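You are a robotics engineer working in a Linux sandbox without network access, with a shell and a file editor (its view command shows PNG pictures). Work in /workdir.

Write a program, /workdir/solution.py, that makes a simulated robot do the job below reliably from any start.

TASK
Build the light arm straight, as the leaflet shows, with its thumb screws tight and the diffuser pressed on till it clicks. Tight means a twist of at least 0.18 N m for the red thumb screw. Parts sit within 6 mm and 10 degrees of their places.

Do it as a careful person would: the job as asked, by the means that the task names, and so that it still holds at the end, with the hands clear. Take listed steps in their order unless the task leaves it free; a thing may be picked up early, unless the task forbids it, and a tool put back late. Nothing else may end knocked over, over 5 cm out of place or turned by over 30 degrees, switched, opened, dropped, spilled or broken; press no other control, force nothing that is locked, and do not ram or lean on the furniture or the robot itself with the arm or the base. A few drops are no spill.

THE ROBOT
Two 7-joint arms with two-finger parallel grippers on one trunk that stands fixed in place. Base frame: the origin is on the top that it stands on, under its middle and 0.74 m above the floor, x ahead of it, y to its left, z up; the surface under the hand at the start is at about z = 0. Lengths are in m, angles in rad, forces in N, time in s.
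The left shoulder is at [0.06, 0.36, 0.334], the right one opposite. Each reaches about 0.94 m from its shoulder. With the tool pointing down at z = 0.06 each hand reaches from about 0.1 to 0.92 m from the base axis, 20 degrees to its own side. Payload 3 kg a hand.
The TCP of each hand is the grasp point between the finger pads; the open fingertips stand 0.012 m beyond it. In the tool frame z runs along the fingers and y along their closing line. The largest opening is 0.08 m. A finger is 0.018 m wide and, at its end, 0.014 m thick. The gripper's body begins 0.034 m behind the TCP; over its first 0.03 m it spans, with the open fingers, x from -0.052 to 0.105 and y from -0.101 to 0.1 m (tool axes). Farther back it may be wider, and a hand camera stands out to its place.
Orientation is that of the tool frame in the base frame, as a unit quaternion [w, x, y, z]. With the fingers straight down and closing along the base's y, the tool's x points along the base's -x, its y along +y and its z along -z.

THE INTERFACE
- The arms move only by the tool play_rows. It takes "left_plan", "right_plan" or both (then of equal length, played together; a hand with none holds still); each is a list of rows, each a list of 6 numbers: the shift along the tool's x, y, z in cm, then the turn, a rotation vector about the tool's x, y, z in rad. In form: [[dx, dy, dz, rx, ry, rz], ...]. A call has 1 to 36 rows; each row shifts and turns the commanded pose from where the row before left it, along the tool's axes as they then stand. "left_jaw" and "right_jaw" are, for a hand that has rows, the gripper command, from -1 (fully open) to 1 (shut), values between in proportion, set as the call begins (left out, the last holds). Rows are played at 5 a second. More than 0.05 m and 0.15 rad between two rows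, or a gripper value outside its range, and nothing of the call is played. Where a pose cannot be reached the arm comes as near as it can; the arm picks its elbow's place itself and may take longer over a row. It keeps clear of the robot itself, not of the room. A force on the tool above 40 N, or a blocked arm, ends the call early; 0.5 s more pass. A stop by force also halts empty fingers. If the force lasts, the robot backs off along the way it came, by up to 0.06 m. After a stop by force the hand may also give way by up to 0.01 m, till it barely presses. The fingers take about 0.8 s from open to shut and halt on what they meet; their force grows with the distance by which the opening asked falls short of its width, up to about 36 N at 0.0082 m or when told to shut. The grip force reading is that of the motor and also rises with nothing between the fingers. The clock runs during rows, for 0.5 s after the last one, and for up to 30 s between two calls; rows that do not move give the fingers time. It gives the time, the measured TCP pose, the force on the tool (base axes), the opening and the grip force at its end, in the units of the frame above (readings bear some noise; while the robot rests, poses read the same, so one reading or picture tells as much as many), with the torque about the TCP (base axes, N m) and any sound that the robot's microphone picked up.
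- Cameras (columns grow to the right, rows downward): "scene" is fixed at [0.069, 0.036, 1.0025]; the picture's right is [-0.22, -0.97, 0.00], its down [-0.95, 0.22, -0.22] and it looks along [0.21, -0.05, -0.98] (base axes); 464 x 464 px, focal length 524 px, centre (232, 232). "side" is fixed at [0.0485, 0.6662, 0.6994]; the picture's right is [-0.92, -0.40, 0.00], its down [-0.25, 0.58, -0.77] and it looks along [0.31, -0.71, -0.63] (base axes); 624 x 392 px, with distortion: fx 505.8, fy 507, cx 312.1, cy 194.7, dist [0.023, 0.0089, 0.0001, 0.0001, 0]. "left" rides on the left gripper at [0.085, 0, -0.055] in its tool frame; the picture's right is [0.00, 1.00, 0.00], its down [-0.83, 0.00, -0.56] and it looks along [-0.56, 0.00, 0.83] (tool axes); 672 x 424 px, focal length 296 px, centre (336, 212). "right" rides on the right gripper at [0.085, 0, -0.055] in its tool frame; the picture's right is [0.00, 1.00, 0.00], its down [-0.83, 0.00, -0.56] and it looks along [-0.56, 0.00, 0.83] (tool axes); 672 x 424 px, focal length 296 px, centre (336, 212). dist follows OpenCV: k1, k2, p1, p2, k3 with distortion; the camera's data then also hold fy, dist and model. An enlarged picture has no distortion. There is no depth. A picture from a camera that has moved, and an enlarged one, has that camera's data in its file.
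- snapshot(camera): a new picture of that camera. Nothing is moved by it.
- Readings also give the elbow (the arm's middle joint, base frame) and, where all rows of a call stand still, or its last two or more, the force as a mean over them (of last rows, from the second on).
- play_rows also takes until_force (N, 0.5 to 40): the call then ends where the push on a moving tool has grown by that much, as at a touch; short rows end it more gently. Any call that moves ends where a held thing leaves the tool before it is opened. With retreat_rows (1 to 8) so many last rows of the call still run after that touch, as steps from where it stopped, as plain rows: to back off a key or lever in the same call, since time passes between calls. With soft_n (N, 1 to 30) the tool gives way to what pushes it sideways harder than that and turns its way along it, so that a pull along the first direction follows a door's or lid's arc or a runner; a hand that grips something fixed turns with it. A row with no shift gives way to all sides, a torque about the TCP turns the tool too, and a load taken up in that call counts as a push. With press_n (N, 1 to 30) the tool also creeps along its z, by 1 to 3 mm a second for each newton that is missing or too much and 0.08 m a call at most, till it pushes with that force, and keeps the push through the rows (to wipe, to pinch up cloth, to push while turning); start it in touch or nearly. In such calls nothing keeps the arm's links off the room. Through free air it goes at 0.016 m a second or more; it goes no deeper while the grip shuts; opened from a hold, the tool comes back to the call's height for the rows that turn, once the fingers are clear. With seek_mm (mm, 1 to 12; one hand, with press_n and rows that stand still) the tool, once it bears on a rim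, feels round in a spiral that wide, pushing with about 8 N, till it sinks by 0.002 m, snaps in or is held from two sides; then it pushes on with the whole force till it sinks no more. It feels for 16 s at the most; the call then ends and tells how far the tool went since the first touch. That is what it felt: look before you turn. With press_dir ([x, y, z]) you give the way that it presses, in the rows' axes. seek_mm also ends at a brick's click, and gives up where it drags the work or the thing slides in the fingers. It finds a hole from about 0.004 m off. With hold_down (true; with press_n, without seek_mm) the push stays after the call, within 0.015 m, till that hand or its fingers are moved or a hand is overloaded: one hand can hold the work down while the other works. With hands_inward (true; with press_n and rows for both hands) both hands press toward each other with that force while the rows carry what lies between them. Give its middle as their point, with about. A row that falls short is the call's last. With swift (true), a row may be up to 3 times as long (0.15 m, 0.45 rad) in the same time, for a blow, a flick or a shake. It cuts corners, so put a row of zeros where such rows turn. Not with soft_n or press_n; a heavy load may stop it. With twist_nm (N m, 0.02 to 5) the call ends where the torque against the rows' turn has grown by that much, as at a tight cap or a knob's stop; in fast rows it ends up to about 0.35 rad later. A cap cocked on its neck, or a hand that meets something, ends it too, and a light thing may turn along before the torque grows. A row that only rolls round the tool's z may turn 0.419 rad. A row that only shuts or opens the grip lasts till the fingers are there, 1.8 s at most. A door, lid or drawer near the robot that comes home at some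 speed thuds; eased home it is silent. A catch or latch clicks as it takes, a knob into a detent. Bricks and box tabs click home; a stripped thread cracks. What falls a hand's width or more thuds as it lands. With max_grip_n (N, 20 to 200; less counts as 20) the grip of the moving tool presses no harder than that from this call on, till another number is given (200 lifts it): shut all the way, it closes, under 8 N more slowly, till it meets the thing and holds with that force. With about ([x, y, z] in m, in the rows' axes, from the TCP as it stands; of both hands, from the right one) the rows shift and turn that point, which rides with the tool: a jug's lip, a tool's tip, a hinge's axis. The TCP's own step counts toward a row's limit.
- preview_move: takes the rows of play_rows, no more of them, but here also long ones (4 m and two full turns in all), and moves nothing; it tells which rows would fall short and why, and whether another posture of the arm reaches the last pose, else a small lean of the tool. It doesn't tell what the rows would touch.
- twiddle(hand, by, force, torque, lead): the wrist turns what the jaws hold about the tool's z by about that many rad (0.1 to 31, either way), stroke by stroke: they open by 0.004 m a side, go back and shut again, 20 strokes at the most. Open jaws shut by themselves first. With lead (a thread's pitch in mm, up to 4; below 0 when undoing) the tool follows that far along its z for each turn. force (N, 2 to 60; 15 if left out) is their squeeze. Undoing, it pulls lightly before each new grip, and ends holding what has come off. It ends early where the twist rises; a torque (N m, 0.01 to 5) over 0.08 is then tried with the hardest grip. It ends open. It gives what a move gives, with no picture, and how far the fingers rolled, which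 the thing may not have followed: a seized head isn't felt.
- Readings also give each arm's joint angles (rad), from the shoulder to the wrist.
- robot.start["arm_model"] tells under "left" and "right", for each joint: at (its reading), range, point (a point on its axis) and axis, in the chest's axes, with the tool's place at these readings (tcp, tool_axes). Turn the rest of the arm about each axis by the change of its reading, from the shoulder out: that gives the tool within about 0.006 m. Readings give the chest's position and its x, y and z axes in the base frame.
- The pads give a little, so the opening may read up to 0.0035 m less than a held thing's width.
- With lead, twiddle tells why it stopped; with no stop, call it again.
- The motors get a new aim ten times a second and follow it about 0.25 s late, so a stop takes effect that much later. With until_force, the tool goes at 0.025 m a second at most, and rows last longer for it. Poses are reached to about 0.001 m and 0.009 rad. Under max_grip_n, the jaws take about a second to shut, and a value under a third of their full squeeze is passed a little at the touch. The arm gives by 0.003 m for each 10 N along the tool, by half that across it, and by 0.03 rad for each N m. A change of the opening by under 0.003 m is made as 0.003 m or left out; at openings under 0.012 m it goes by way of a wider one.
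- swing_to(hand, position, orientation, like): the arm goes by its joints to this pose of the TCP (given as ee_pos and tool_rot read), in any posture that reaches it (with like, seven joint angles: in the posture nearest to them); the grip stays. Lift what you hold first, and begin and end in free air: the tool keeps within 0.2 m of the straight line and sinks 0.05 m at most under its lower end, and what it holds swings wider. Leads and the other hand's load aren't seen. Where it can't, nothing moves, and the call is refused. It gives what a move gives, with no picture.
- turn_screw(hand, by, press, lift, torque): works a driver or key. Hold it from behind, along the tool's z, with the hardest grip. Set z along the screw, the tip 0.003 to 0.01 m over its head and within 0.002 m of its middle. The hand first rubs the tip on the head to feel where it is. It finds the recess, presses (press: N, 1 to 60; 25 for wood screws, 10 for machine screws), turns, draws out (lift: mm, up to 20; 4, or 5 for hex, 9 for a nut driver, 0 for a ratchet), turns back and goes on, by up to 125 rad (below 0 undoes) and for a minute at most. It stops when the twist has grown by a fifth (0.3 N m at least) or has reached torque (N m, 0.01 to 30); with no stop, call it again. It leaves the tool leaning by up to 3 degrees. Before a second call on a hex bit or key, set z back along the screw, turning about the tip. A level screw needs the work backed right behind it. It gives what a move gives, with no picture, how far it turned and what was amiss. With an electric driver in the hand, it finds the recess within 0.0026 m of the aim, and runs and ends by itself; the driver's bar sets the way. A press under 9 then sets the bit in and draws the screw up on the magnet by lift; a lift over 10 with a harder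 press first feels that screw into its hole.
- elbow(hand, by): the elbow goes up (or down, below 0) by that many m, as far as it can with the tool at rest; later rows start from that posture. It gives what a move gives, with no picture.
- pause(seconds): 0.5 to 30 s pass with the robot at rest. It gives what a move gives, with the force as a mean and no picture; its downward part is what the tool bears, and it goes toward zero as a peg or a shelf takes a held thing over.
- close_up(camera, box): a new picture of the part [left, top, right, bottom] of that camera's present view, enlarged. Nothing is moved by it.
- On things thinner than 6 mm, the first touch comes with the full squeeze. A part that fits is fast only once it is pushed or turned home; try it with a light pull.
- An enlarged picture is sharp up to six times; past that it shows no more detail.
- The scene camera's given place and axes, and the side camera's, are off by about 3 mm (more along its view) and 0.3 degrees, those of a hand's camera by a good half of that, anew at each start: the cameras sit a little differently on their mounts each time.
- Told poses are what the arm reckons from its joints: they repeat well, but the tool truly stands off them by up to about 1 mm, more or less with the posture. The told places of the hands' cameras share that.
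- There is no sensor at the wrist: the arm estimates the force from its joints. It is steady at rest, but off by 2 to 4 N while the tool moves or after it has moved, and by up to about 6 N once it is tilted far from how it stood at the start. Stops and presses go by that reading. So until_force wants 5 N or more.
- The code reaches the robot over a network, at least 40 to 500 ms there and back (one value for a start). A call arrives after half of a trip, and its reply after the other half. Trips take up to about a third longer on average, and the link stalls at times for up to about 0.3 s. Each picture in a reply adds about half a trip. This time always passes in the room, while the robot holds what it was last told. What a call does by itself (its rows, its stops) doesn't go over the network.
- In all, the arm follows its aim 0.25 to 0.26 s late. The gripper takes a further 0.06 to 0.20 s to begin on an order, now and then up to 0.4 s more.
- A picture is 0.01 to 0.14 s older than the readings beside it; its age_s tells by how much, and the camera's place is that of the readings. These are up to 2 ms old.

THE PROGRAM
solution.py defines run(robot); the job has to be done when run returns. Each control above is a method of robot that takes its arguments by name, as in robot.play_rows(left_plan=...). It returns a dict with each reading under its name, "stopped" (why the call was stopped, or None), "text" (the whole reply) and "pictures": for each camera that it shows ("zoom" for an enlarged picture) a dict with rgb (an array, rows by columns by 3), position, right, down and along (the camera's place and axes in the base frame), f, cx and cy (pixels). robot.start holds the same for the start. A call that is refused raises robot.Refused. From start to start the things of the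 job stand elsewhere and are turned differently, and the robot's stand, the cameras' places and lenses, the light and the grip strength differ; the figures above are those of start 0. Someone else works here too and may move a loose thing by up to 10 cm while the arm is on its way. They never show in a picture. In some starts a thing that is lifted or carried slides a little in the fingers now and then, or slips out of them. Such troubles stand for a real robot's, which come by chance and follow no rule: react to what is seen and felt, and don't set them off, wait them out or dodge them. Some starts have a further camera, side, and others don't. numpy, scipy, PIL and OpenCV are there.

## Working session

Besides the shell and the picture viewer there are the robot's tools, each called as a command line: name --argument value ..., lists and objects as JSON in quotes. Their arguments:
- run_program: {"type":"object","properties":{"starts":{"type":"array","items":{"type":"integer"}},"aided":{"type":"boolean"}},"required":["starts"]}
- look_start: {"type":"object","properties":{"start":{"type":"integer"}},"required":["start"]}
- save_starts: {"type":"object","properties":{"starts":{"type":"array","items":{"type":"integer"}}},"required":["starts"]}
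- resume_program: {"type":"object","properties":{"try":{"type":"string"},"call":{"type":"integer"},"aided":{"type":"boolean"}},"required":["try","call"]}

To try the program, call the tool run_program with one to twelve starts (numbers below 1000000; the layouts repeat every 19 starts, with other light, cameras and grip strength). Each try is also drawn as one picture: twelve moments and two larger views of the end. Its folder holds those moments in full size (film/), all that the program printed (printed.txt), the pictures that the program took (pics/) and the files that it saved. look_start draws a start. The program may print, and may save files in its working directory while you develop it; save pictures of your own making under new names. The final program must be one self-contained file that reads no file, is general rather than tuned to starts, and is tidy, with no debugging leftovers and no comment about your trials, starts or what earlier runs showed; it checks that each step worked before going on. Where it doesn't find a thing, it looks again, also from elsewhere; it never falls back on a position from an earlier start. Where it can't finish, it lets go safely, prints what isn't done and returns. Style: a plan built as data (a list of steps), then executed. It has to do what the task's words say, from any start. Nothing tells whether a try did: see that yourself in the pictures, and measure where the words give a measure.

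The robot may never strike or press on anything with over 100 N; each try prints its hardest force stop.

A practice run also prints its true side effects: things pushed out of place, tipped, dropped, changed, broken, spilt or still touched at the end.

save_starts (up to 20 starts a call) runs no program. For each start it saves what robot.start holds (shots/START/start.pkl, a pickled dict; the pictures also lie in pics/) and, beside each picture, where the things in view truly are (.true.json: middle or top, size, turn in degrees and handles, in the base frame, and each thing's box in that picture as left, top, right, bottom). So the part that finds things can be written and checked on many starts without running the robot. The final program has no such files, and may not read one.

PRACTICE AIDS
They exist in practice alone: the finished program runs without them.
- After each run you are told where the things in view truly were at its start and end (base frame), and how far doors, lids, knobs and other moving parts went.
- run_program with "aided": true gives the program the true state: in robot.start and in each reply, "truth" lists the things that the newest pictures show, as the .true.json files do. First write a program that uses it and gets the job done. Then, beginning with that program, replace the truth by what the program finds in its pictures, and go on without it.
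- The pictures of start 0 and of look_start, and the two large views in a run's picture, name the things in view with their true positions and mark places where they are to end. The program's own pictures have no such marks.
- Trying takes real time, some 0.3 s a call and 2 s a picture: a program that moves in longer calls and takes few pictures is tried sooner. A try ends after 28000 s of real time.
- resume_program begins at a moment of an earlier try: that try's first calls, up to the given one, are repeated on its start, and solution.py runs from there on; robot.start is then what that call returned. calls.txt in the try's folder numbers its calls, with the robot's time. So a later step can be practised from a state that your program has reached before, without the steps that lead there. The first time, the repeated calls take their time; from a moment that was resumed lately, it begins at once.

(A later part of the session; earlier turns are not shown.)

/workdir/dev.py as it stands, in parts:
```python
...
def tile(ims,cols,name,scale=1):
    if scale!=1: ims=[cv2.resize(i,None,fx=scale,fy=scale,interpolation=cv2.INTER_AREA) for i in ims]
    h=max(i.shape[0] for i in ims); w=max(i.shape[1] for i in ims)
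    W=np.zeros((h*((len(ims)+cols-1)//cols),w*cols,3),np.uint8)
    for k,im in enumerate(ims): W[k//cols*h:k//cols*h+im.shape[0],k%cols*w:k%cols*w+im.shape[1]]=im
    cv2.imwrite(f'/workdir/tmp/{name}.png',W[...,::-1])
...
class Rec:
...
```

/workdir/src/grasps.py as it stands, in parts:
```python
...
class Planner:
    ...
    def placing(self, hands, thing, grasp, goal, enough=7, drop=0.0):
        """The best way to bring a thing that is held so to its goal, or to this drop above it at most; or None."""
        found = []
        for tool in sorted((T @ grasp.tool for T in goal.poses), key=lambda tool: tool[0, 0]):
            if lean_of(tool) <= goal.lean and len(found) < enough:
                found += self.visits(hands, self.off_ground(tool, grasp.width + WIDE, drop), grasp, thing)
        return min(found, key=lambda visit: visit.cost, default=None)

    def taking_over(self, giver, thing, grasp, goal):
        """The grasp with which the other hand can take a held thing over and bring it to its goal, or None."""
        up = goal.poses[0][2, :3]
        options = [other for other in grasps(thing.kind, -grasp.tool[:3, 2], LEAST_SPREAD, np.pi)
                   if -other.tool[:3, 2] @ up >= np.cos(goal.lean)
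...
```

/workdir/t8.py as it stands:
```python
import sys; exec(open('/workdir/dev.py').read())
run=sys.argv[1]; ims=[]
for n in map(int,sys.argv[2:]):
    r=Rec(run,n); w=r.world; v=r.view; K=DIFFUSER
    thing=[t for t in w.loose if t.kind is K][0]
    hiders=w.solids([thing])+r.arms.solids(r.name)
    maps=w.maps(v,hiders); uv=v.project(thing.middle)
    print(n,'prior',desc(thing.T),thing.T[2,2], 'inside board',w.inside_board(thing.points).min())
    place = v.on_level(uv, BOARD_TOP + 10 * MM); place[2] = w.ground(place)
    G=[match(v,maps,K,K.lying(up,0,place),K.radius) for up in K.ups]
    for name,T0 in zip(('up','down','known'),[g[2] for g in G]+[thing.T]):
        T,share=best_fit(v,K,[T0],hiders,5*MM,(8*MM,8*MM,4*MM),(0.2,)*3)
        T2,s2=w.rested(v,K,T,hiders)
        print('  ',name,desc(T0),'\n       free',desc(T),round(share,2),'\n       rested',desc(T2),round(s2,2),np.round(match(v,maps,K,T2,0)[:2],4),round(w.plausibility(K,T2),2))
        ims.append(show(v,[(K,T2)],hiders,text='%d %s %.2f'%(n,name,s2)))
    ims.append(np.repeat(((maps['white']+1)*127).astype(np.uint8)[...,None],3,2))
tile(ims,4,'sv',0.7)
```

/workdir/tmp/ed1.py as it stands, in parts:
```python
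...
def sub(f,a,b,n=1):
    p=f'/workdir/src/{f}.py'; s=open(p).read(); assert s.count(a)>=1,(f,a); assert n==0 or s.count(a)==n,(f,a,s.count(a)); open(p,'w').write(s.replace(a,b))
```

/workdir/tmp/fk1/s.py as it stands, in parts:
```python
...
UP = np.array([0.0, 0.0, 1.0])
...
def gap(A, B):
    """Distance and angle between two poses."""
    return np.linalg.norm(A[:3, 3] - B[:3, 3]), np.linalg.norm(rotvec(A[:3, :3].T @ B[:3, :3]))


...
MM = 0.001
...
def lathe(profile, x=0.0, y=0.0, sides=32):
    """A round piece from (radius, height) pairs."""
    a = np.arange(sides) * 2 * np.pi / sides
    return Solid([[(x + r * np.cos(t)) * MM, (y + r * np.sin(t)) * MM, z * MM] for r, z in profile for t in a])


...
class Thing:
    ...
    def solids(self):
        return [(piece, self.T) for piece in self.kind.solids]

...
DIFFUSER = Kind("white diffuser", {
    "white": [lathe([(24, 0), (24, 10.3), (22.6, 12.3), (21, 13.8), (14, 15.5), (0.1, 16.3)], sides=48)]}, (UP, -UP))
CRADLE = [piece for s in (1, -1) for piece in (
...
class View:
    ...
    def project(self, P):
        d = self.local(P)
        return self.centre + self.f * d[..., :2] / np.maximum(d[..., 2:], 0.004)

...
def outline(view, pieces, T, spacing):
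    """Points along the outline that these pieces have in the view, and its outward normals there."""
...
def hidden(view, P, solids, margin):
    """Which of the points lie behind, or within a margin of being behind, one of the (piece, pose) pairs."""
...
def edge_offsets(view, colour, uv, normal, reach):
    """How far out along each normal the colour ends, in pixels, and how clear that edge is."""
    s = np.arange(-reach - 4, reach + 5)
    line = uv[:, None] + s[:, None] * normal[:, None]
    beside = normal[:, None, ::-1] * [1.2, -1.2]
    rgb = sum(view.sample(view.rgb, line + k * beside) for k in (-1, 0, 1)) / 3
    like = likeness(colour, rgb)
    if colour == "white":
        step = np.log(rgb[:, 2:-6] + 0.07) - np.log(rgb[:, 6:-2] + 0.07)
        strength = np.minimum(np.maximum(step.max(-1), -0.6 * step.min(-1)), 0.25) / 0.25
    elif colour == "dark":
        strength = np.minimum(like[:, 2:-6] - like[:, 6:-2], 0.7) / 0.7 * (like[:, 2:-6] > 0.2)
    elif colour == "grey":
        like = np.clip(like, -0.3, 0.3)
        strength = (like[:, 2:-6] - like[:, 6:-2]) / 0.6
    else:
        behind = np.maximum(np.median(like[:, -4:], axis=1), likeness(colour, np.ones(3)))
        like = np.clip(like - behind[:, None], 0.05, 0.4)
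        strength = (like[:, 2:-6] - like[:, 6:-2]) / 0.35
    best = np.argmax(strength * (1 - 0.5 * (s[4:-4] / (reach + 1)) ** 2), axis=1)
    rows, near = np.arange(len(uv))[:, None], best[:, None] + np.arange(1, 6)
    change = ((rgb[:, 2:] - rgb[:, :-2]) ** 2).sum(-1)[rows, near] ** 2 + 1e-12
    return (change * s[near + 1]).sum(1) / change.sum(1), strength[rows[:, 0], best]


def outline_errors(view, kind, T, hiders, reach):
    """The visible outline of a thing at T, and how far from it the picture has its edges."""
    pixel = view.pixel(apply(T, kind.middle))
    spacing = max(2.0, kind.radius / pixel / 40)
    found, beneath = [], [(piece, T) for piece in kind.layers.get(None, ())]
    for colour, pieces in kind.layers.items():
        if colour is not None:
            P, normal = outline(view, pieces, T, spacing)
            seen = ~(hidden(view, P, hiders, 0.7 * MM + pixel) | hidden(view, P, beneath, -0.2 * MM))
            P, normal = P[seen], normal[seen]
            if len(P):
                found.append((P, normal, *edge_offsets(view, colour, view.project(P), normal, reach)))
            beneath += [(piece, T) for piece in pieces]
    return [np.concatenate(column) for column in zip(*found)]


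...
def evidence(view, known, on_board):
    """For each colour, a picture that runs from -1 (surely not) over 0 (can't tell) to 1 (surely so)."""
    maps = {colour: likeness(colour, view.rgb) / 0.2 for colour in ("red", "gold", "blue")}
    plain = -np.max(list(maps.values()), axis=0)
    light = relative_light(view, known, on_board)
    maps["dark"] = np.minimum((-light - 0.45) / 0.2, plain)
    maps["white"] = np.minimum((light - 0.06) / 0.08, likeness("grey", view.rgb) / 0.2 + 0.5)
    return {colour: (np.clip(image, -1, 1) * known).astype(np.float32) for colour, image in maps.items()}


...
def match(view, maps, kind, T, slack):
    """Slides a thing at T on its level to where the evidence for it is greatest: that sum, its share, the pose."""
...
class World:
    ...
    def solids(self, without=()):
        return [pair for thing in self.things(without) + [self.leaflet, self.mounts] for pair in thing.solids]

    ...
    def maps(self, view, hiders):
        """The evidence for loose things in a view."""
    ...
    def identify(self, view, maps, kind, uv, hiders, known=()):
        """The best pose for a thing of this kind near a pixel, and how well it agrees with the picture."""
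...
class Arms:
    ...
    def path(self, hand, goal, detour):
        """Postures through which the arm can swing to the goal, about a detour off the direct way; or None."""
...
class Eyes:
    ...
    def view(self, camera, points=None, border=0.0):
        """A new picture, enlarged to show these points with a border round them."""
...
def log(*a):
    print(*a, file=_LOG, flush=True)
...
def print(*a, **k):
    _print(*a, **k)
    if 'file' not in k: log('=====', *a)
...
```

View /workdir/tmp/sv.png

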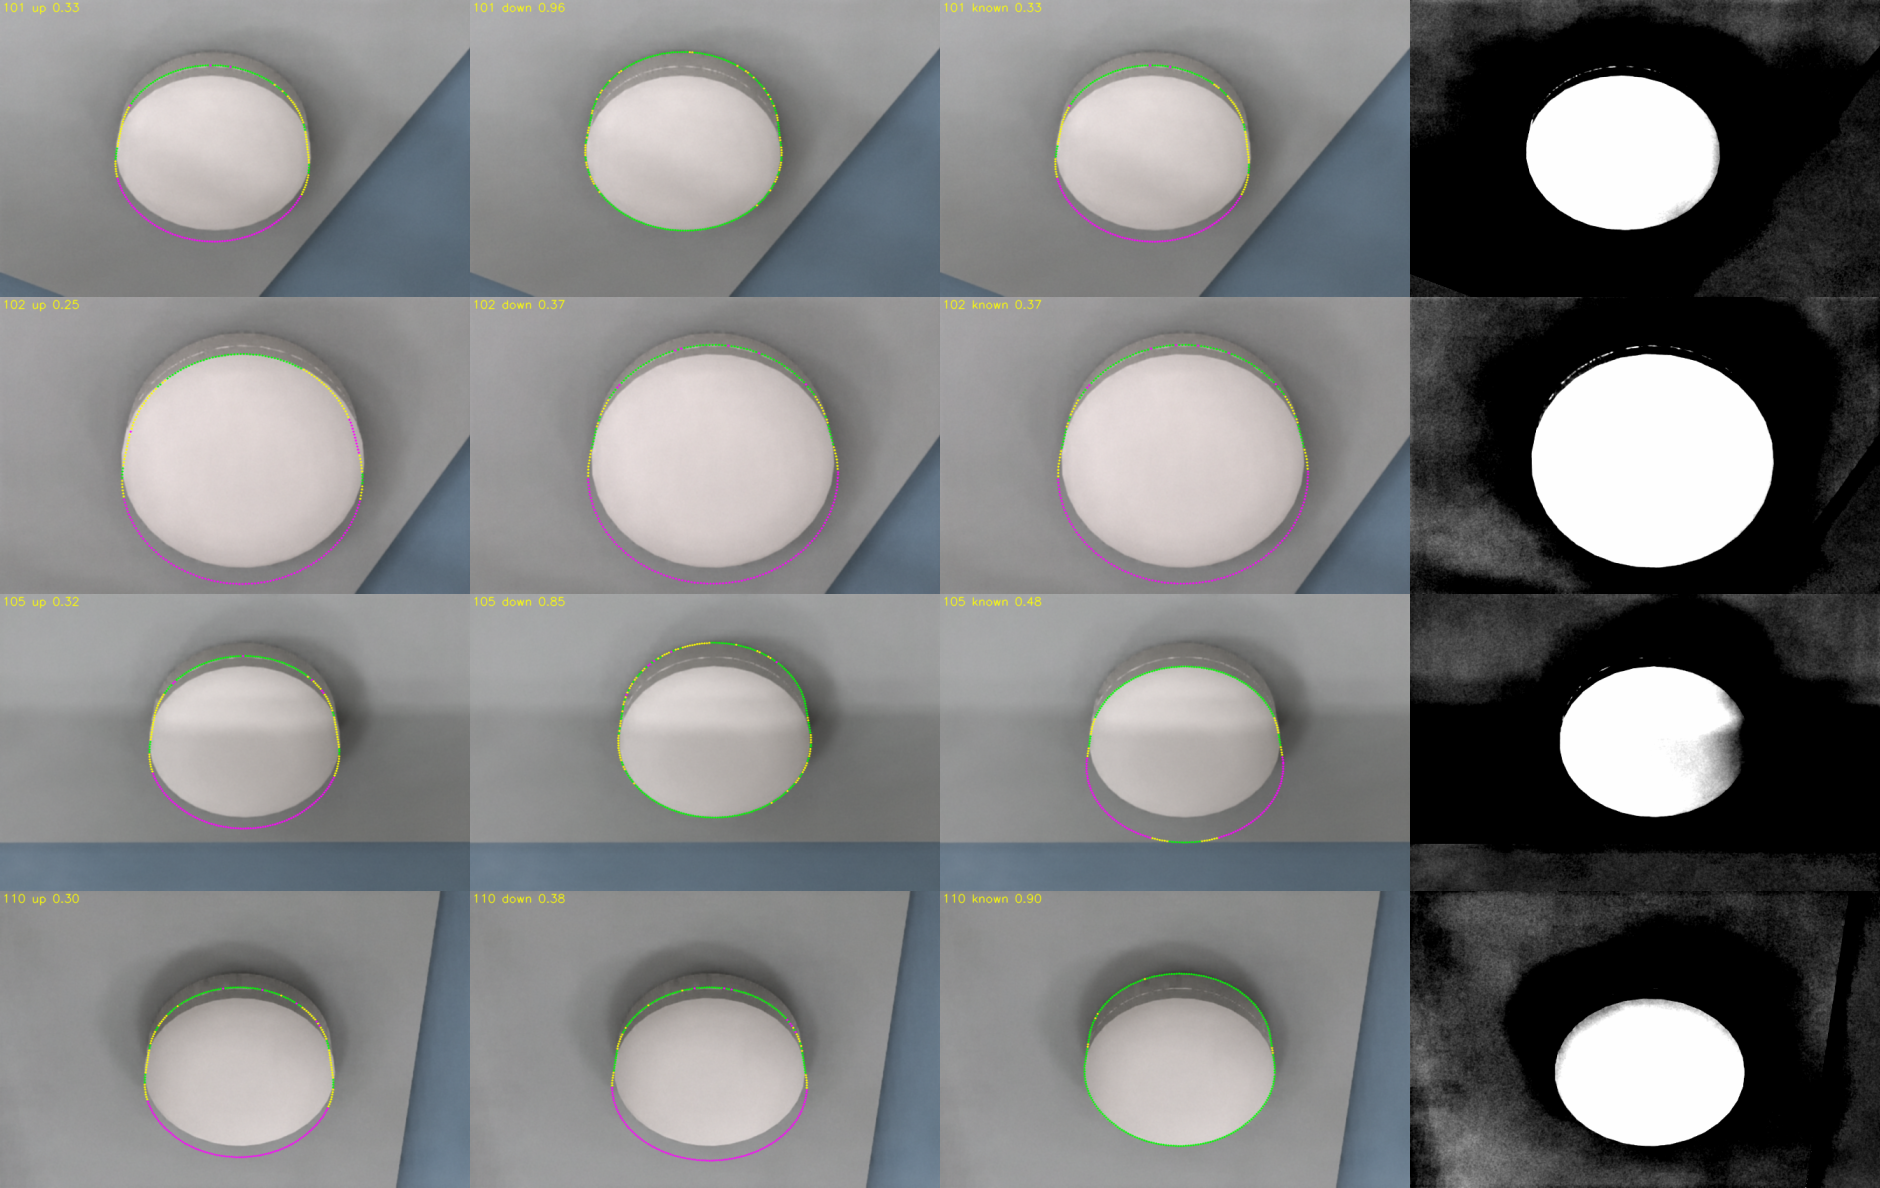

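```bash
cd /workdir && cat src/debug.py && cat tmp/ed1.py && cat lg.sh mk.sh fk.sh && grep -n "diffuser" runs/023_start57/log.txt | head -40
```

```text
# ================================================================ development add-on (not part of the final program)
import pickle as _pk, time as _time, sys as _sys
np.set_printoptions(precision=4, suppress=True, linewidth=170)
_LOG = open("log.txt", "w")
_N = dict(view=0, call=0)
def log(*a):
    print(*a, file=_LOG, flush=True)
def desc(T):
    return '%s yaw %.2f up %s' % (np.round(T[:3, 3] * 1000, 2), np.degrees(yaw_of(T)), np.round(T[2, :3], 3))
_call = Arms.call
def _logged_call(self, control, **k):
    t0 = _time.time()
    try:
        r = _call(self, control, **k)
    except self.robot.Refused as e:
        log('   REFUSED', control, {a: np.round(b, 3) if a in ('position', 'like') else b for a, b in k.items() if 'plan' not in a}, str(e)[:200]); raise
    h = k.get('hand') or ('left' if 'left_plan' in k else 'right')
    opt = {a: (len(b) if 'plan' in a else b) for a, b in k.items() if a not in ('position', 'orientation', 'like', 'hand')}
    log('  %6.1f %s %s %s -> %s F%s w %.4f gf %.0f' % (r['time_s'], control, h, opt, np.round(np.array(r[h + '_ee_pos']) * 1000, 1), r[h + '_contact_force'], r[h + '_gripper_width'], r[h + '_gripper_force']),
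        ('q%s' % np.round(r[h + '_joint angles'], 2)) if control == 'swing_to' else '', '(%.1fs)' % (_time.time() - t0))
    known = ('hardest press', 'stops so far', 'time_s', 'left_', 'right_', 'chest', 'left joints', 'right joints')
    for l in r['text'].split('\n'):
        if l and not l.startswith(known): log('         >>', l[:260])
    if r['stopped']: log('         stopped:', r['stopped'])
    return r
Arms.call = _logged_call
_view = Eyes.view
def _logged_view(self, camera, points=None, border=0.0):
    v = _view(self, camera, points, border)
    _N['view'] += 1; v.number = _N['view']
    w = self.world
    pic = dict(v.picture); pic['rgb'] = cv2.imencode('.png', pic['rgb'])[1]
    _pk.dump(dict(picture=pic, camera=v.camera, grey=v.grey, name=camera, error=self.error[camera],
                  reading={k: x for k, x in self.arms.reading.items() if k not in ('pictures', 'arm_model')},
                  board=w.board and w.board.T, leaflet=w.leaflet and w.leaflet.T,
                  built=[(t.kind.name, t.T) for t in w.built], knobs=[[p.corners for p in t.kind.layers.get("red", ())] if t.kind is not SCREW else [] for t in w.built], loose=[(t.kind.name, t.T) for t in w.loose]), open('v%03d.pkl' % v.number, 'wb'))
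    log('  view %d %s f %.0f' % (v.number, camera, v.f))
    return v
Eyes.view = _logged_view
def _wrap(cls, name, before=None, after=None):
    old = getattr(cls, name)
    def new(self, *a, **k):
        t0 = _time.process_time()
        if before: log(before(self, *a, **k))
        r = old(self, *a, **k)
        if after: log(after(self, r, *a, **k), '[%.1fs cpu]' % (_time.process_time() - t0))
        return r
    setattr(cls, name, new)
def _vd(v):
    if not v: return 'None'
    return '%s tool %s z %s y %s lean %.0f open %.0f cost %.2f | grasp %s z %s w %.1f' % (v.hand, np.round(v.tool[:3, 3] * 1000, 1), np.round(v.tool[:3, 2], 2), np.round(v.tool[:3, 1], 2), np.degrees(lean_of(v.tool)), v.opening * 1000, v.cost, np.round(v.grasp.tool[:3, 3] * 1000, 1), np.round(v.grasp.tool[:3, 2], 2), v.grasp.width * 1000)
_last = {}
_bf = best_fit
def best_fit(view, kind, guesses, *terms, **k):
    r = _bf(view, kind, guesses, *terms, **k); first = _last.get('view') != getattr(view, 'number', 0)
    if first or r[1] > _last['share']: _last.update(share=r[1], guess=guesses[0] if first else _last['guess'], n=len(guesses), T=r[0], terms=terms[1:], view=getattr(view, 'number', 0))
    return r
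def _fd(t):
    d = _last['T'] @ inv(_last['guess']); m = apply(_last['guess'], t.kind.middle)
    _pk.dump(dict(kind=t.kind.name, **_last), open('f%03d.pkl' % _N['view'], 'wb'))
    return '%s share %.2f (%d) %s moved %s %.1fdeg' % (t.kind.name, _last['share'], _last['n'], desc(t.T), np.round((apply(d, m) - m) * 1000, 2), np.degrees(gap(d, np.eye(4))[1]))
def _hd(s, h): return 'hold %s axis %s' % (np.round(s.arms.hold[h][:3, 3] * 1000, 2), np.round(s.arms.hold[h][:3, 2], 3))
_id = World.identify
def _ident(self, view, maps, kind, *a):
    r = _id(self, view, maps, kind, *a); log('     identify', kind.name, '%.2f' % r[0], desc(r[1]) if r[1] is not None else None)
    if r[1] is not None: _pk.dump(dict(kind=kind.name, T=r[1], share=r[0]), open('f%03d.pkl' % _N['view'], 'wb'))
    return r
World.identify = _ident
_wrap(Eyes, 'refit', after=lambda s, r, h, t, *a, **k: 'REFIT %s %s' % (r, _fd(t)))
_wrap(Eyes, 'see_held', after=lambda s, r, h: 'HELD %s %s %s' % (r, _fd(s.arms.held[h]), _hd(s, h)))
_wrap(Eyes, 'see_offered', after=lambda s, r, h, t: 'OFFERED %s %s' % (r, _fd(t)))
_wrap(Eyes, 'calibrate', after=lambda s, r, h: 'CALIBRATED %s %s %s' % (h, np.round(s.error[h][:3, 3] * 1000, 2), np.round(rotvec(s.error[h][:3, :3]) * 1000, 1)))
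_wrap(Eyes, 'measure_grip', after=lambda s, r, c: 'GRIP %s leaflet %s scene error %s' % (desc(s.world.built[0].T), desc(s.world.leaflet.T), desc(s.error['scene'])))
_wrap(Eyes, 'survey', before=lambda s: 'SURVEY', after=lambda s, r: 'SURVEYED ' + '; '.join('%s %s%s' % (t.kind.name.split()[1], np.round(t.middle * 1000), '*' * t.inspected) for t in s.world.loose))
_wrap(Eyes, 'inspect', before=lambda s, t: 'INSPECT %s %s' % (t.kind.name, desc(t.T)), after=lambda s, r, t: 'INSPECTED')
_wrap(Planner, 'picking', after=lambda s, r, t, g: 'PICKING %s %s: %s' % (t.kind.name, 'goal' if g else 'aside', _vd(r)))
_wrap(Planner, 'setting_aside', after=lambda s, r, *a: 'ASIDE %s' % _vd(r))
_wrap(Planner, 'meeting', after=lambda s, r, g, a, b: 'MEETING %s %d spread %.0f %s' % (g, len(r), np.degrees(np.arccos(np.clip(a.tool[:3, 2] @ b.tool[:3, 2], -1, 1))), r and np.round(r[0][:3, 2], 2)))
_wrap(Handler, 'fetch', after=lambda s, r, t, g: 'FETCHED %s' % _vd(r))
_wrap(Builder, 'misfit', after=lambda s, r, b, p: '     misfit %.2f mm %.2f deg' % (r[0] * 1000, np.degrees(r[1])))
_print = print
def print(*a, **k):
    _print(*a, **k)
    if 'file' not in k: log('=====', *a)
_wrap(Planner, 'dragging', after=lambda s, r, t: 'DRAGGING %s %s %s' % (t.kind.name, r and _vd(r[0]), r and np.round(r[1] * 1000)))
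import re
def sub(f,a,b,n=1):
    p=f'/workdir/src/{f}.py'; s=open(p).read(); assert s.count(a)>=1,(f,a); assert n==0 or s.count(a)==n,(f,a,s.count(a)); open(p,'w').write(s.replace(a,b))
#!/bin/bash
# usage: lg.sh run [from] [to]
grep -v "^ *[0-9.]* pause" runs/$1/log.txt | cut -c1-${W:-210} | sed -n "${2:-1},${3:-10000}p"
#!/bin/bash
# usage: mk.sh extra-files...
cd /workdir; cat src/head.py src/kin.py src/shapes.py src/vision.py src/world.py src/arms.py src/eyes.py src/grasps.py src/job.py $(for f in "$@"; do echo src/$f.py; done) > solution.py; python3 -c "import ast;ast.parse(open('solution.py').read())" && wc -l solution.py
#!/bin/bash
# usage: fk.sh layouts...
cd /workdir; printf "%s\n" "$@" | OMP_NUM_THREADS=1 xargs -P2 -I{} sh -c 'python3 fake.py {} > tmp/fk{}.out 2>&1'
for l in "$@"; do echo "== $l: $(grep -c ^Done tmp/fk$l.out) done; $(grep ^layout tmp/fk$l.out); aside $(grep -c ^ASIDE tmp/fk$l/log.txt) meet $(grep -c ^MEETING tmp/fk$l/log.txt)"; grep -v "^Done\|^layout\|^   [a-z]" tmp/fk$l.out | cut -c1-170 | uniq -c | head -${H:-8}; done
32:     identify white diffuser 0.39 [624.18 208.33  16.47] yaw 8.73 up [ 0.002 -0.001 -1.   ]
33:     identify white diffuser 0.89 [ 301.27 -204.28    7.92] yaw -4.29 up [-0.001  0.003  1.   ]
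36:SURVEYED thumb [420.  89.  21.]; thumb [ 272. -149.   17.]; thumb [514. -63.   8.]; blue [272. 223.  17.]; gold [282.  -7.  17.]; lamp [237. 128.  19.]; diffuser [ 301. -204.   16.] [3.1s cpu]
118:     identify white diffuser 0.89 [ 301.29 -204.24    7.91] yaw -3.44 up [-0.001  0.003  1.   ]
121:SURVEYED thumb [419.  89.  20.]; thumb [ 272. -149.   17.]; thumb [510. -35.  14.]; gold [282.  -7.  17.]; lamp [237. 128.  19.]; diffuser [ 301. -204.   16.] [1.9s cpu]
230:     identify white diffuser 0.89 [ 301.23 -204.05    7.92] yaw 7.06 up [-0.001  0.003  1.   ]
233:SURVEYED thumb [ 273. -148.   17.]; thumb [514. -62.   9.]; gold [282.  -7.  17.]; lamp [237. 128.  19.]; diffuser [ 301. -204.   16.] [1.4s cpu]
313:     identify white diffuser 0.89 [ 301.28 -204.06    7.91] yaw -2.80 up [-0.001  0.003  1.   ]
316:SURVEYED thumb [ 272. -148.   17.]; thumb [510. -36.  13.]; lamp [237. 128.  19.]; diffuser [ 301. -204.   16.] [1.0s cpu]
433:     identify white diffuser 0.89 [ 301.25 -203.5     7.91] yaw 1.02 up [-0.001  0.003  1.   ]
436:SURVEYED thumb [510. -35.  13.]; lamp [237. 129.  19.]; diffuser [ 301. -204.   16.] [0.7s cpu]
509:     identify white diffuser 0.89 [ 301.19 -203.54    7.91] yaw 2.60 up [-0.001  0.003  1.   ]
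512:SURVEYED thumb [510. -36.  13.]; diffuser [ 301. -204.   16.] [0.5s cpu]
649:     identify white diffuser 0.89 [ 301.15 -203.98    7.92] yaw -4.15 up [-0.001  0.003  1.   ]
652:SURVEYED diffuser [ 301. -204.   16.] [0.2s cpu]
653:INSPECT white diffuser [ 301.15 -203.98    7.92] yaw -4.15 up [-0.001  0.003  1.   ]
657:     identify white diffuser 0.63 [ 301.27 -196.35   19.19] yaw -2.61 up [-0.001  0.001 -1.   ]
659:PICKING white diffuser goal: left tool [ 301.3 -196.4   21.8] z [-0. -0. -1.] y [ 0.45 -0.89 -0.  ] lean 0 open 62 cost 0.65 | grasp [ 0.  -0.  -2.6] z [-0.  0.  1.] w 48.0 [12.2s cpu]
664:REFIT True white diffuser share 0.97 (1) [ 300.33 -196.94   17.8 ] yaw -4.14 up [-0.008  0.004 -1.   ] moved [-1.   -0.61 -1.39] 1.6deg [0.1s cpu]
671:HELD True white diffuser share 0.78 (1) [ 299.88 -194.91  112.24] yaw -4.00 up [-0.046  0.028 -0.999] moved [-0.2   1.92 -0.55] 2.5deg hold [ 1.05 -1.82  3.16] axis [-0.044  0.002  0.999] [0.1s cpu]
676:HELD True white diffuser share 0.79 (1) [269.95  -0.56 111.87] yaw -0.17 up [ 0.003  0.005 -1.   ] moved [ 0.18 -0.14  0.18] 0.2deg hold [ 1.13 -1.63  2.98] axis [-0.043  0.004  0.999] [0.1s cpu]
681:INSPECT white diffuser [269.05  -0.26  24.67] yaw -0.17 up [ 0.003  0.005 -1.   ]
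685:     identify white diffuser 0.60 [267.14  -0.91  25.85] yaw -0.48 up [ 0.001 -0.    -1.   ]
687:PICKING white diffuser goal: right tool [267.1  -0.9  28.5] z [ 0.  0. -1.] y [-0.5  -0.87 -0.  ] lean 0 open 62 cost 0.46 | grasp [-0.  -0.  -2.6] z [0. 0. 1.] w 48.0 [32.9s cpu]
693:REFIT True white diffuser share 0.44 (6) [268.64  -3.29  26.4 ] yaw 0.79 up [ 0.036  0.022 -0.999] moved [ 1.79 -2.55  0.56] 2.7deg [0.2s cpu]
700:HELD True white diffuser share 0.82 (18) [269.03  -4.57 105.28] yaw 0.60 up [-0.035 -0.021 -0.999] moved [ 0.05 -0.57 -6.53] 4.8deg hold [0.73 0.47 9.16] axis [-0.083 -0.002  0.997] [0.4s cpu]
706:===== Trying to set the diffuser on the lamp: the right arm was stopped: stopped (right hand): the held thing left the tool; the commanded pose is now the measured one
709:===== Trying to set the diffuser on the lamp: the white diffuser slipped out of the right hand
713:     identify white diffuser 0.77 [272.06  -9.19   8.12] yaw -1.01 up [-0.001  0.003  1.   ]
716:SURVEYED diffuser [272.  -9.  16.] [0.2s cpu]
717:INSPECT white diffuser [272.06  -9.19   8.12] yaw -1.01 up [-0.001  0.003  1.   ]
721:     identify white diffuser 0.93 [271.3   -3.3    7.97] yaw 0.42 up [ 0.    -0.001  1.   ]
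723:PICKING white diffuser goal: right tool [271.3  -3.3  21.8] z [ 0. -0. -1.] y [-0.1 -1.   0. ] lean 0 open 62 cost 1.15 | grasp [ 0.   0.  13.8] z [ 0.  0. -1.] w 48.0 [1.2s cpu]
728:REFIT True white diffuser share 0.87 (6) [271.72  -4.27   8.15] yaw 0.42 up [-0.009  0.     1.   ] moved [ 0.5  -0.97  0.18] 0.5deg [0.2s cpu]
735:HELD True white diffuser share 0.96 (1) [271.73  -5.3  101.84] yaw 0.44 up [-0.002 -0.003  1.   ] moved [-0.01 -1.1   1.04] 0.5deg hold [ 0.14  1.15 12.75] axis [-0.006 -0.007 -1.   ] [0.1s cpu]
743:HELD True white diffuser share 0.90 (1) [366.2  -77.91 101.84] yaw -119.15 up [-0.001  0.006  1.   ] moved [ 1.55 -0.34  0.01] 0.3deg hold [-0.5  -0.35 12.76] axis [-0.003 -0.003 -1.   ] [0.1s cpu]
750:===== Done: set the diffuser on the lamp
756:REFIT True white diffuser share 0.96 (1) [364.45 -77.06  22.9 ] yaw -119.19 up [0.004 0.01  1.   ] moved [-1.66  0.31 -0.94] 0.4deg [0.1s cpu]
765:REFIT True white diffuser share 0.95 (1) [364.57 -76.75  21.64] yaw -119.23 up [0.003 0.01  1.   ] moved [ 0.12  0.3  -1.26] 0.1deg [0.1s cpu]
766:===== Done: press the diffuser on till it clicks
```

```bash
cd /workdir && cat > t9.py <<'EOF'
import sys,re; exec(open('/workdir/dev.py').read())
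cases=[]
for d in sorted(glob.glob('/workdir/runs/02[1-4]_*')):
    if not os.path.exists(d+'/log.txt'): continue
    last=None
    for l in open(d+'/log.txt'):
        m=re.match(r'\s+view (\d+) (\w+)',l)
        if m: last=(int(m[1]),m[2])
        if 'identify white diffuser' in l and last[1]!='scene': cases.append((os.path.basename(d),last[0]))
rng=np.random.default_rng(0); bad=0
for run,n in cases:
    r=Rec(run,n); w=r.world; v=r.view; K=DIFFUSER
    th=[t for t in w.loose if t.kind is K]
    if not th: print(run,n,'lookout'); continue
    thing=th[0]
    hiders=w.solids([thing])+r.arms.solids(r.name); maps=w.maps(v,hiders)
    sc,T=w.identify(v,maps,K,v.project(thing.middle),hiders,[thing.T])
    sc0,T0=w.identify(v,maps,K,v.project(thing.middle),hiders)
    flag=(T0[2,2]<0.9 or sc0<0.7); bad+=flag
    print(run,n,'with prior %.2f up %.2f | without %.2f up %.2f z %.1f apart %.1f'%(sc,T[2,2],sc0,T0[2,2],T0[2,3]*1000,gap(T,T0)[0]*1000),'<<<' if flag else '')
print(bad,len(cases))
EOF
OMP_NUM_THREADS=1 python3 t9.py
```

```text
021_start40 70 with prior 0.67 up 0.97 | without 0.71 up 0.99 z 7.2 apart 2.0 
021_start40 103 with prior 0.72 up 0.97 | without 0.69 up 0.97 z 7.2 apart 1.4 <<<
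021_start41 150 with prior 0.73 up 0.98 | without 0.73 up 0.98 z 4.1 apart 0.0 
021_start42 117 with prior 0.84 up 0.96 | without 0.84 up 0.96 z 7.2 apart 0.0 
021_start43 104 with prior 0.93 up 1.00 | without 0.62 up -1.00 z 17.7 apart 17.7 <<<
021_start45 124 with prior 0.94 up 1.00 | without 0.96 up 1.00 z 7.3 apart 0.0 
021_start47 99 with prior 0.97 up 0.97 | without 0.97 up 0.97 z 5.1 apart 0.0 
021_start48 110 with prior 0.92 up 1.00 | without 0.95 up 1.00 z 7.1 apart 0.0 
021_start51 82 with prior 0.97 up 0.95 | without 0.97 up 0.95 z 6.7 apart 0.0 
022_start38 51 with prior 0.60 up -1.00 | without 0.60 up -1.00 z 18.7 apart 0.0 <<<
022_start38 102 with prior 0.62 up -1.00 | without 0.62 up -1.00 z 19.0 apart 0.0 <<<
022_start39 51 with prior 0.93 up 1.00 | without 0.95 up 1.00 z 7.5 apart 0.0 
022_start39 85 with prior 0.61 up -1.00 | without 0.61 up -1.00 z 23.9 apart 0.0 <<<
022_start39 119 with prior 0.61 up -1.00 | without 0.61 up -1.00 z 19.4 apart 0.0 <<<
022_start44 56 with prior 0.98 up 0.97 | without 0.98 up 0.97 z 5.4 apart 0.0 
022_start46 98 with prior 0.98 up 0.96 | without 0.98 up 0.96 z 6.4 apart 0.0 
022_start49 111 with prior 0.94 up 1.00 | without 0.96 up 1.00 z 7.9 apart 0.0 
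022_start50 119 with prior 0.96 up 1.00 | without 0.96 up 1.00 z -0.1 apart 0.0 
022_start52 111 with prior 0.97 up 0.98 | without 0.97 up 0.98 z 4.8 apart 0.0 
022_start54 109 with prior 0.97 up 1.00 | without 0.97 up 1.00 z -0.4 apart 0.0 
022_start54 113 with prior 0.96 up 1.00 | without 0.97 up 1.00 z -0.4 apart 0.0 
022_start55 106 with prior 0.73 up 0.98 | without 0.73 up 0.98 z 10.2 apart 0.0 
022_start56 143 with prior 0.98 up 0.98 | without 0.98 up 0.98 z 5.2 apart 0.0 
023_start53 110 with prior 0.87 up 1.00 | without 0.57 up -1.00 z 25.9 apart 18.1 <<<
023_start57 101 with prior 0.63 up -1.00 | without 0.63 up -1.00 z 19.2 apart 0.0 <<<
023_start57 105 with prior 0.60 up -1.00 | without 0.60 up -1.00 z 19.3 apart 7.1 <<<
023_start57 110 with prior 0.93 up 1.00 | without 0.56 up -1.00 z 24.0 apart 16.0 <<<
023_start58 40 with prior 0.94 up 1.00 | without 0.56 up 1.00 z 8.7 apart 4.6 <<<
023_start58 45 with prior 0.57 up 1.00 | without 0.57 up 1.00 z 8.8 apart 0.0 <<<
023_start58 47 with prior 0.94 up 1.00 | without 0.94 up 1.00 z 7.1 apart 0.0 
023_start58 52 with prior 0.95 up 1.00 | without 0.95 up 1.00 z 7.1 apart 0.0 
023_start58 124 with prior 0.61 up -1.00 | without 0.61 up -1.00 z 19.6 apart 0.0 <<<
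023_start58 128 with prior 0.92 up 1.00 | without 0.92 up 1.00 z 7.7 apart 0.0 
023_start59 72 with prior 0.70 up 0.99 | without 0.76 up 0.99 z 7.4 apart 0.0 
023_start60 103 with prior 0.76 up 0.98 | without 0.76 up 0.98 z 4.3 apart 0.0 
023_start61 128 with prior 0.84 up 0.96 | without 0.84 up 0.96 z 6.9 apart 0.0 
023_start62 115 with prior 0.93 up 1.00 | without 0.62 up -1.00 z 17.8 apart 18.3 <<<
023_start63 51 with prior 0.98 up 0.97 | without 0.98 up 0.97 z 5.4 apart 0.0 
023_start63 102 with prior 0.96 up 0.97 | without 0.96 up 0.97 z 5.6 apart 0.0 
023_start64 110 with prior 0.92 up 1.00 | without 0.58 up -1.00 z 25.6 apart 18.4 <<<
023_start65 102 with prior 0.97 up 0.96 | without 0.97 up 0.96 z 6.2 apart 0.0 
023_start66 101 with prior 0.98 up 0.97 | without 0.98 up 0.97 z 5.3 apart 0.0 
023_start67 114 with prior 0.91 up 1.00 | without 0.91 up 1.00 z 6.8 apart 0.0 
15 43
```

```bash
cd /workdir && cat > t10.py <<'EOF'
import sys,re; exec(open('/workdir/dev.py').read())
ims=[]
for a in sys.argv[1:]:
    run,n=a.split(':'); r=Rec(run,int(n)); v=r.view
    im=np.clip(v.rgb*145,0,255).astype(np.uint8); cv2.putText(im,a,(3,16),0,0.6,(255,255,0),1,cv2.LINE_AA); ims.append(im)
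tile(ims,4,'sv',0.7)
EOF
python3 t10.py 021_start40:70 021_start41:150 021_start42:117 021_start47:99 022_start38:51 022_start39:85 022_start50:119 022_start55:106 023_start58:45 023_start59:72 023_start60:103 023_start63:51 023_start64:110 022_start54:109 023_start67:114 021_start43:104
```

```text
(no output)
```

View /workdir/tmp/sv.png

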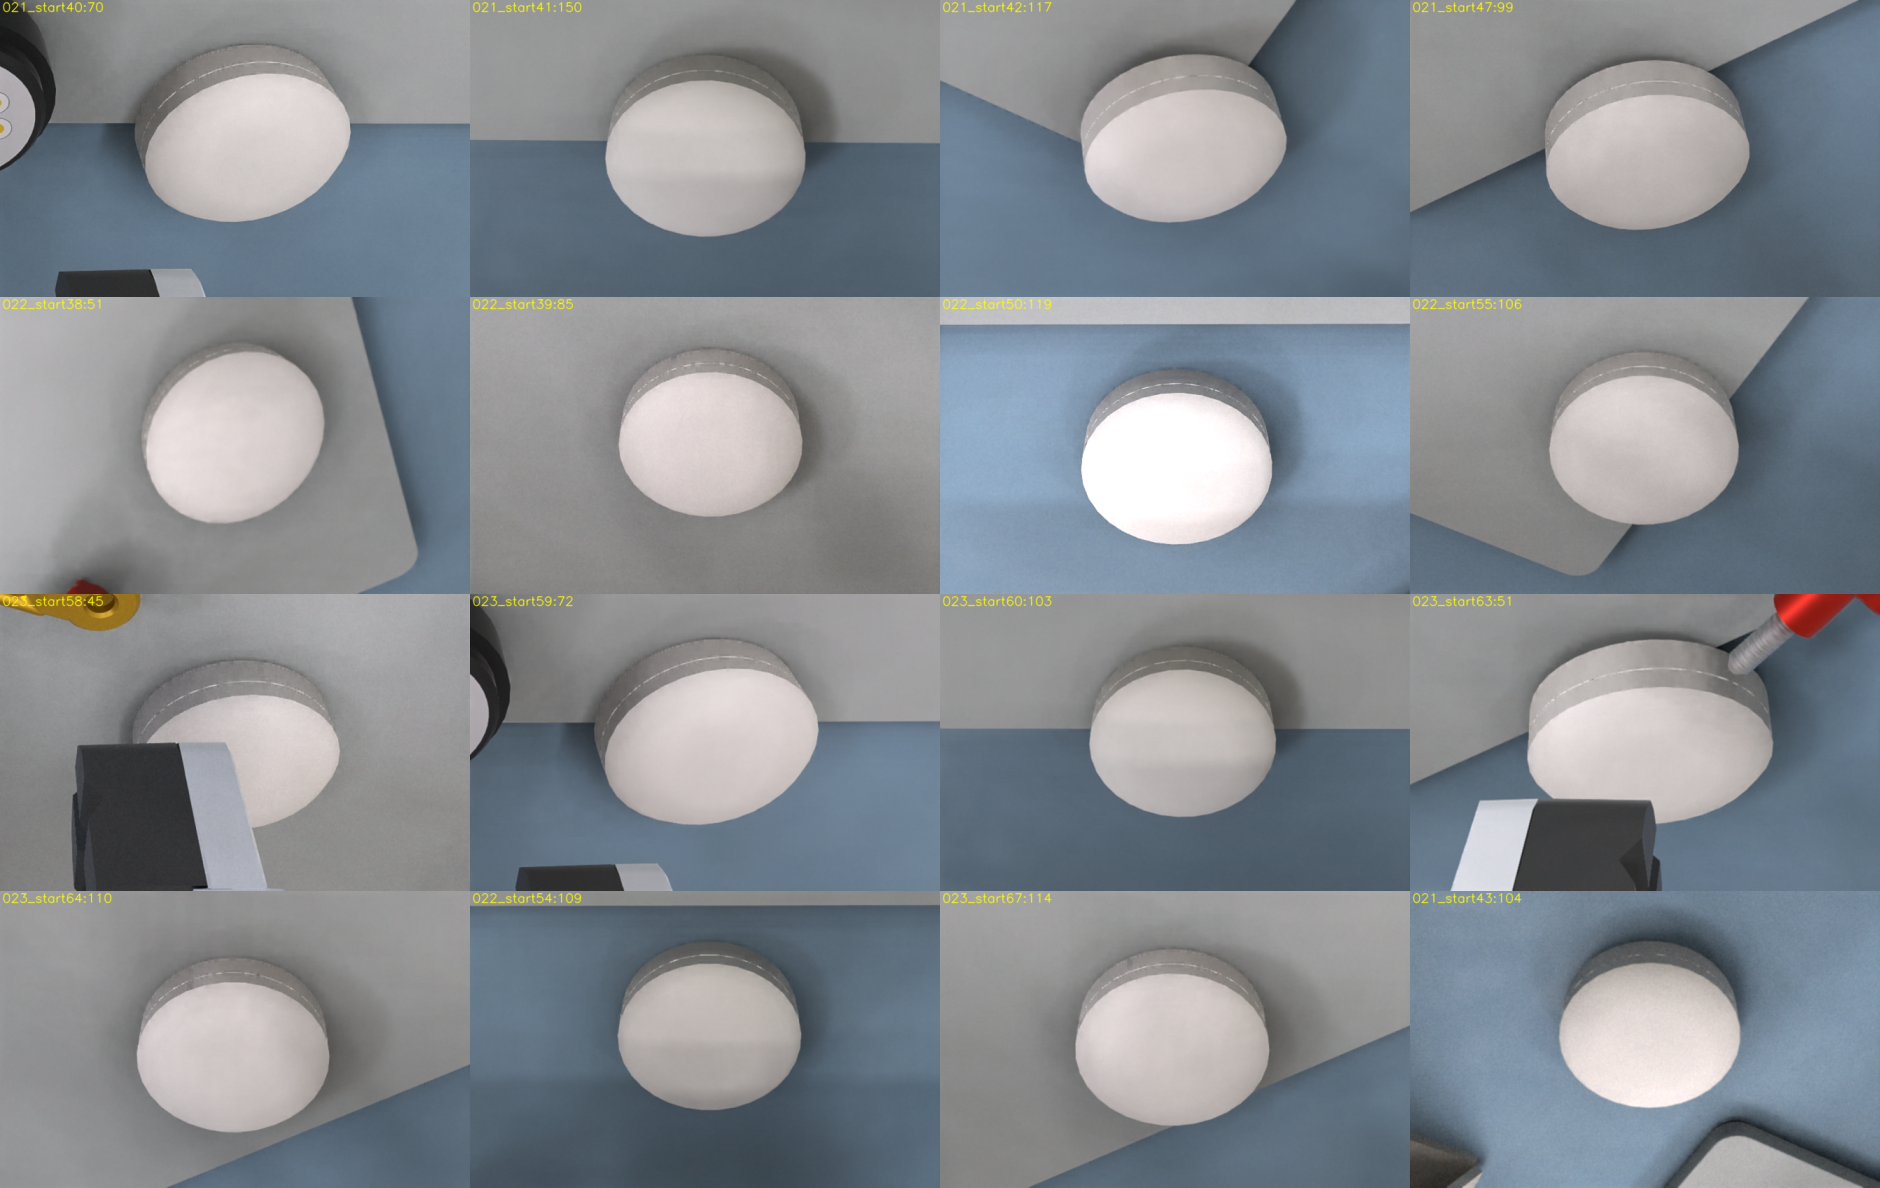

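```bash
cd /workdir && cp -r src tmp/src_023 && cat t7.py && python3 - <<'EOF'
exec(open('tmp/ed1.py').read())
sub('shapes','''    "white": [lathe([(24, 0), (24, 10.3), (22.6, 12.3), (21, 13.8), (14, 15.5), (0.1, 16.3)], sides=48)]}, (UP, -UP))''',
'''    "pale": [lathe([(24, 0), (24, 10.3)], sides=48)],
    "white": [lathe([(24, 10.3), (22.6, 12.3), (21, 13.8), (14, 15.5), (0.1, 16.3)], sides=48)]}, (UP, -UP))''')
sub('vision','''    if colour == "white":
        step''','''    if colour in ("white", "pale"):
        step''')
sub('vision','''    found, beneath = [], [(piece, T) for piece in kind.layers.get(None, ())]
    for colour, pieces in kind.layers.items():
        if colour is not None:
            P, normal = outline(view, pieces, T, spacing)
            seen = ~(hidden(view, P, hiders, 0.7 * MM + pixel) | hidden(view, P, beneath, -0.2 * MM))
            P, normal = P[seen], normal[seen]
            if len(P):
                found.append((P, normal, *edge_offsets(view, colour, view.project(P), normal, reach)))
            beneath += [(piece, T) for piece in pieces]
''','''    found = []
    for colour, pieces in kind.layers.items():
        if colour is not None:
            P, normal = outline(view, pieces, T, spacing)
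            rest = [(piece, T) for other in kind.layers if other != colour for piece in kind.layers[other]]
            seen = ~(hidden(view, P, hiders, 0.7 * MM + pixel) | hidden(view, P, rest, -0.2 * MM))
            P, normal = P[seen], normal[seen]
            if len(P):
                found.append((P, normal, *edge_offsets(view, colour, view.project(P), normal, reach)))
''')
sub('vision','''    return {colour: (np.clip(image, -1, 1)''','''    maps["pale"] = np.maximum(maps["white"], 0)
    return {colour: (np.clip(image, -1, 1)''')
EOF
OMP_NUM_THREADS=1 python3 t9.py; python3 t8.py 023_start57 101 102 105 110 > /dev/null
```

```text
# re-run all recorded refits
import sys,re; exec(open('/workdir/dev.py').read())
for run in sys.argv[1:]:
    L=open(f'/workdir/runs/{run}/log.txt').read().split('\n'); n=0; ch=[]
    for l in L:
        m=re.match(r'  view (\d+)',l)
        if m: n=int(m[1])
        if not l.startswith('REFIT'): continue
        r=Rec(run,n); f=pickle.load(open(f'/workdir/runs/{run}/f{n:03d}.pkl','rb')); K=KINDS[f['kind']]
        if 'guess' not in f: continue
        own=min([t for t in r.world.things() if t.kind.name==K.name],key=lambda t:gap(t.T,f['guess'])[0])
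        e=Eyes(None,r.arms,r.world); e.view=lambda *a,**k:r.view
        reach,_,tilt=f['terms'][:3]
        sh={}
        _b=best_fit
        def best_fit(*a,**k):
            x=_b(*a,**k); sh['s']=max(sh.get('s',0),x[1]); return x
        ok=e.refit(r.name,own,reach,tilt); best_fit=_b
        d=gap(own.T,f['T'])
        ch.append(sh['s']-f['share'])
        if sh['s']<0.72 or d[0]>0.0006 or (d[1]>0.01 and K is not SCREW): print(run,n,K.name,ok,'%.2f -> %.2f'%(f['share'],sh['s']),'%.1fmm %.1fdeg'%(d[0]*1e3,np.degrees(d[1])),desc(own.T))
    print(run,'mean change',np.mean(ch),len(ch))
021_start40 70 with prior 0.90 up 1.00 | without 0.90 up 1.00 z 7.4 apart 0.0 
021_start40 103 with prior 0.92 up 1.00 | without 0.92 up 1.00 z 7.7 apart 0.0 
021_start41 150 with prior 0.94 up 1.00 | without 0.94 up 1.00 z 7.8 apart 0.0 
021_start42 117 with prior 0.80 up 0.96 | without 0.63 up -0.94 z 24.8 apart 17.1 <<<
021_start43 104 with prior 0.92 up 1.00 | without 0.92 up 1.00 z 0.2 apart 0.0 
021_start45 124 with prior 0.92 up 1.00 | without 0.92 up 1.00 z 7.6 apart 0.0 
021_start47 99 with prior 0.91 up 0.97 | without 0.66 up -0.97 z 17.3 apart 11.9 <<<
021_start48 110 with prior 0.89 up 1.00 | without 0.89 up 1.00 z 7.3 apart 0.0 
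021_start51 82 with prior 0.87 up 0.95 | without 0.68 up -0.96 z 19.8 apart 12.9 <<<
022_start38 51 with prior 0.95 up 1.00 | without 0.95 up 1.00 z 7.1 apart 0.0 
022_start38 102 with prior 0.91 up 1.00 | without 0.91 up 1.00 z 7.4 apart 0.0 
022_start39 51 with prior 0.91 up 1.00 | without 0.91 up 1.00 z 7.8 apart 0.0 
022_start39 85 with prior 0.90 up 1.00 | without 0.90 up 1.00 z 7.8 apart 0.0 
022_start39 119 with prior 0.86 up 1.00 | without 0.86 up 1.00 z 7.7 apart 0.0 
022_start44 56 with prior 0.89 up 0.97 | without 0.71 up 0.98 z 6.8 apart 2.5 
022_start46 98 with prior 0.91 up 0.96 | without 0.69 up -0.97 z 18.6 apart 11.9 <<<
022_start49 111 with prior 0.91 up 1.00 | without 0.91 up 1.00 z 8.1 apart 0.0 
022_start50 119 with prior 0.90 up 1.00 | without 0.90 up 1.00 z 0.1 apart 0.0 
022_start52 111 with prior 0.92 up 0.97 | without 0.92 up 0.97 z 5.3 apart 0.0 
022_start54 109 with prior 0.92 up 1.00 | without 0.92 up 1.00 z -0.2 apart 0.0 
022_start54 113 with prior 0.93 up 1.00 | without 0.93 up 1.00 z -0.2 apart 0.0 
022_start55 106 with prior 0.92 up 1.00 | without 0.92 up 1.00 z 7.9 apart 0.0 
022_start56 143 with prior 0.92 up 0.97 | without 0.73 up 0.99 z 7.3 apart 2.9 
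023_start53 110 with prior 0.90 up 1.00 | without 0.90 up 1.00 z 8.0 apart 0.0 
023_start57 101 with prior 0.91 up 1.00 | without 0.91 up 1.00 z 7.6 apart 0.0 
023_start57 105 with prior 0.89 up 1.00 | without 0.89 up 1.00 z 7.6 apart 0.0 
023_start57 110 with prior 0.90 up 1.00 | without 0.90 up 1.00 z 8.2 apart 0.0 
023_start58 40 with prior 0.89 up 1.00 | without 0.89 up 1.00 z 7.4 apart 0.0 
023_start58 45 with prior 0.86 up 1.00 | without 0.85 up 1.00 z 7.2 apart 0.0 
023_start58 47 with prior 0.86 up 1.00 | without 0.86 up 1.00 z 7.2 apart 0.0 
023_start58 52 with prior 0.87 up 1.00 | without 0.87 up 1.00 z 7.3 apart 0.0 
023_start58 124 with prior 0.89 up 1.00 | without 0.89 up 1.00 z 7.9 apart 0.0 
023_start58 128 with prior 0.87 up 1.00 | without 0.87 up 1.00 z 7.8 apart 0.0 
023_start59 72 with prior 0.91 up 1.00 | without 0.91 up 1.00 z 7.8 apart 0.0 
023_start60 103 with prior 0.92 up 1.00 | without 0.92 up 1.00 z 8.2 apart 0.0 
023_start61 128 with prior 0.83 up 0.96 | without 0.65 up -0.95 z 23.7 apart 16.5 <<<
023_start62 115 with prior 0.91 up 1.00 | without 0.91 up 1.00 z -0.2 apart 0.0 
023_start63 51 with prior 0.69 up -0.97 | without 0.69 up -0.97 z 19.5 apart 0.0 <<<
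023_start63 102 with prior 0.91 up 0.97 | without 0.91 up 0.97 z 5.9 apart 0.0 
023_start64 110 with prior 0.92 up 1.00 | without 0.92 up 1.00 z 7.6 apart 0.0 
023_start65 102 with prior 0.91 up 0.95 | without 0.63 up -0.96 z 18.9 apart 12.4 <<<
023_start66 101 with prior 0.91 up 0.96 | without 0.68 up -0.97 z 17.4 apart 11.9 <<<
023_start67 114 with prior 0.89 up 1.00 | without 0.89 up 1.00 z 7.1 apart 0.0 
8 43
```

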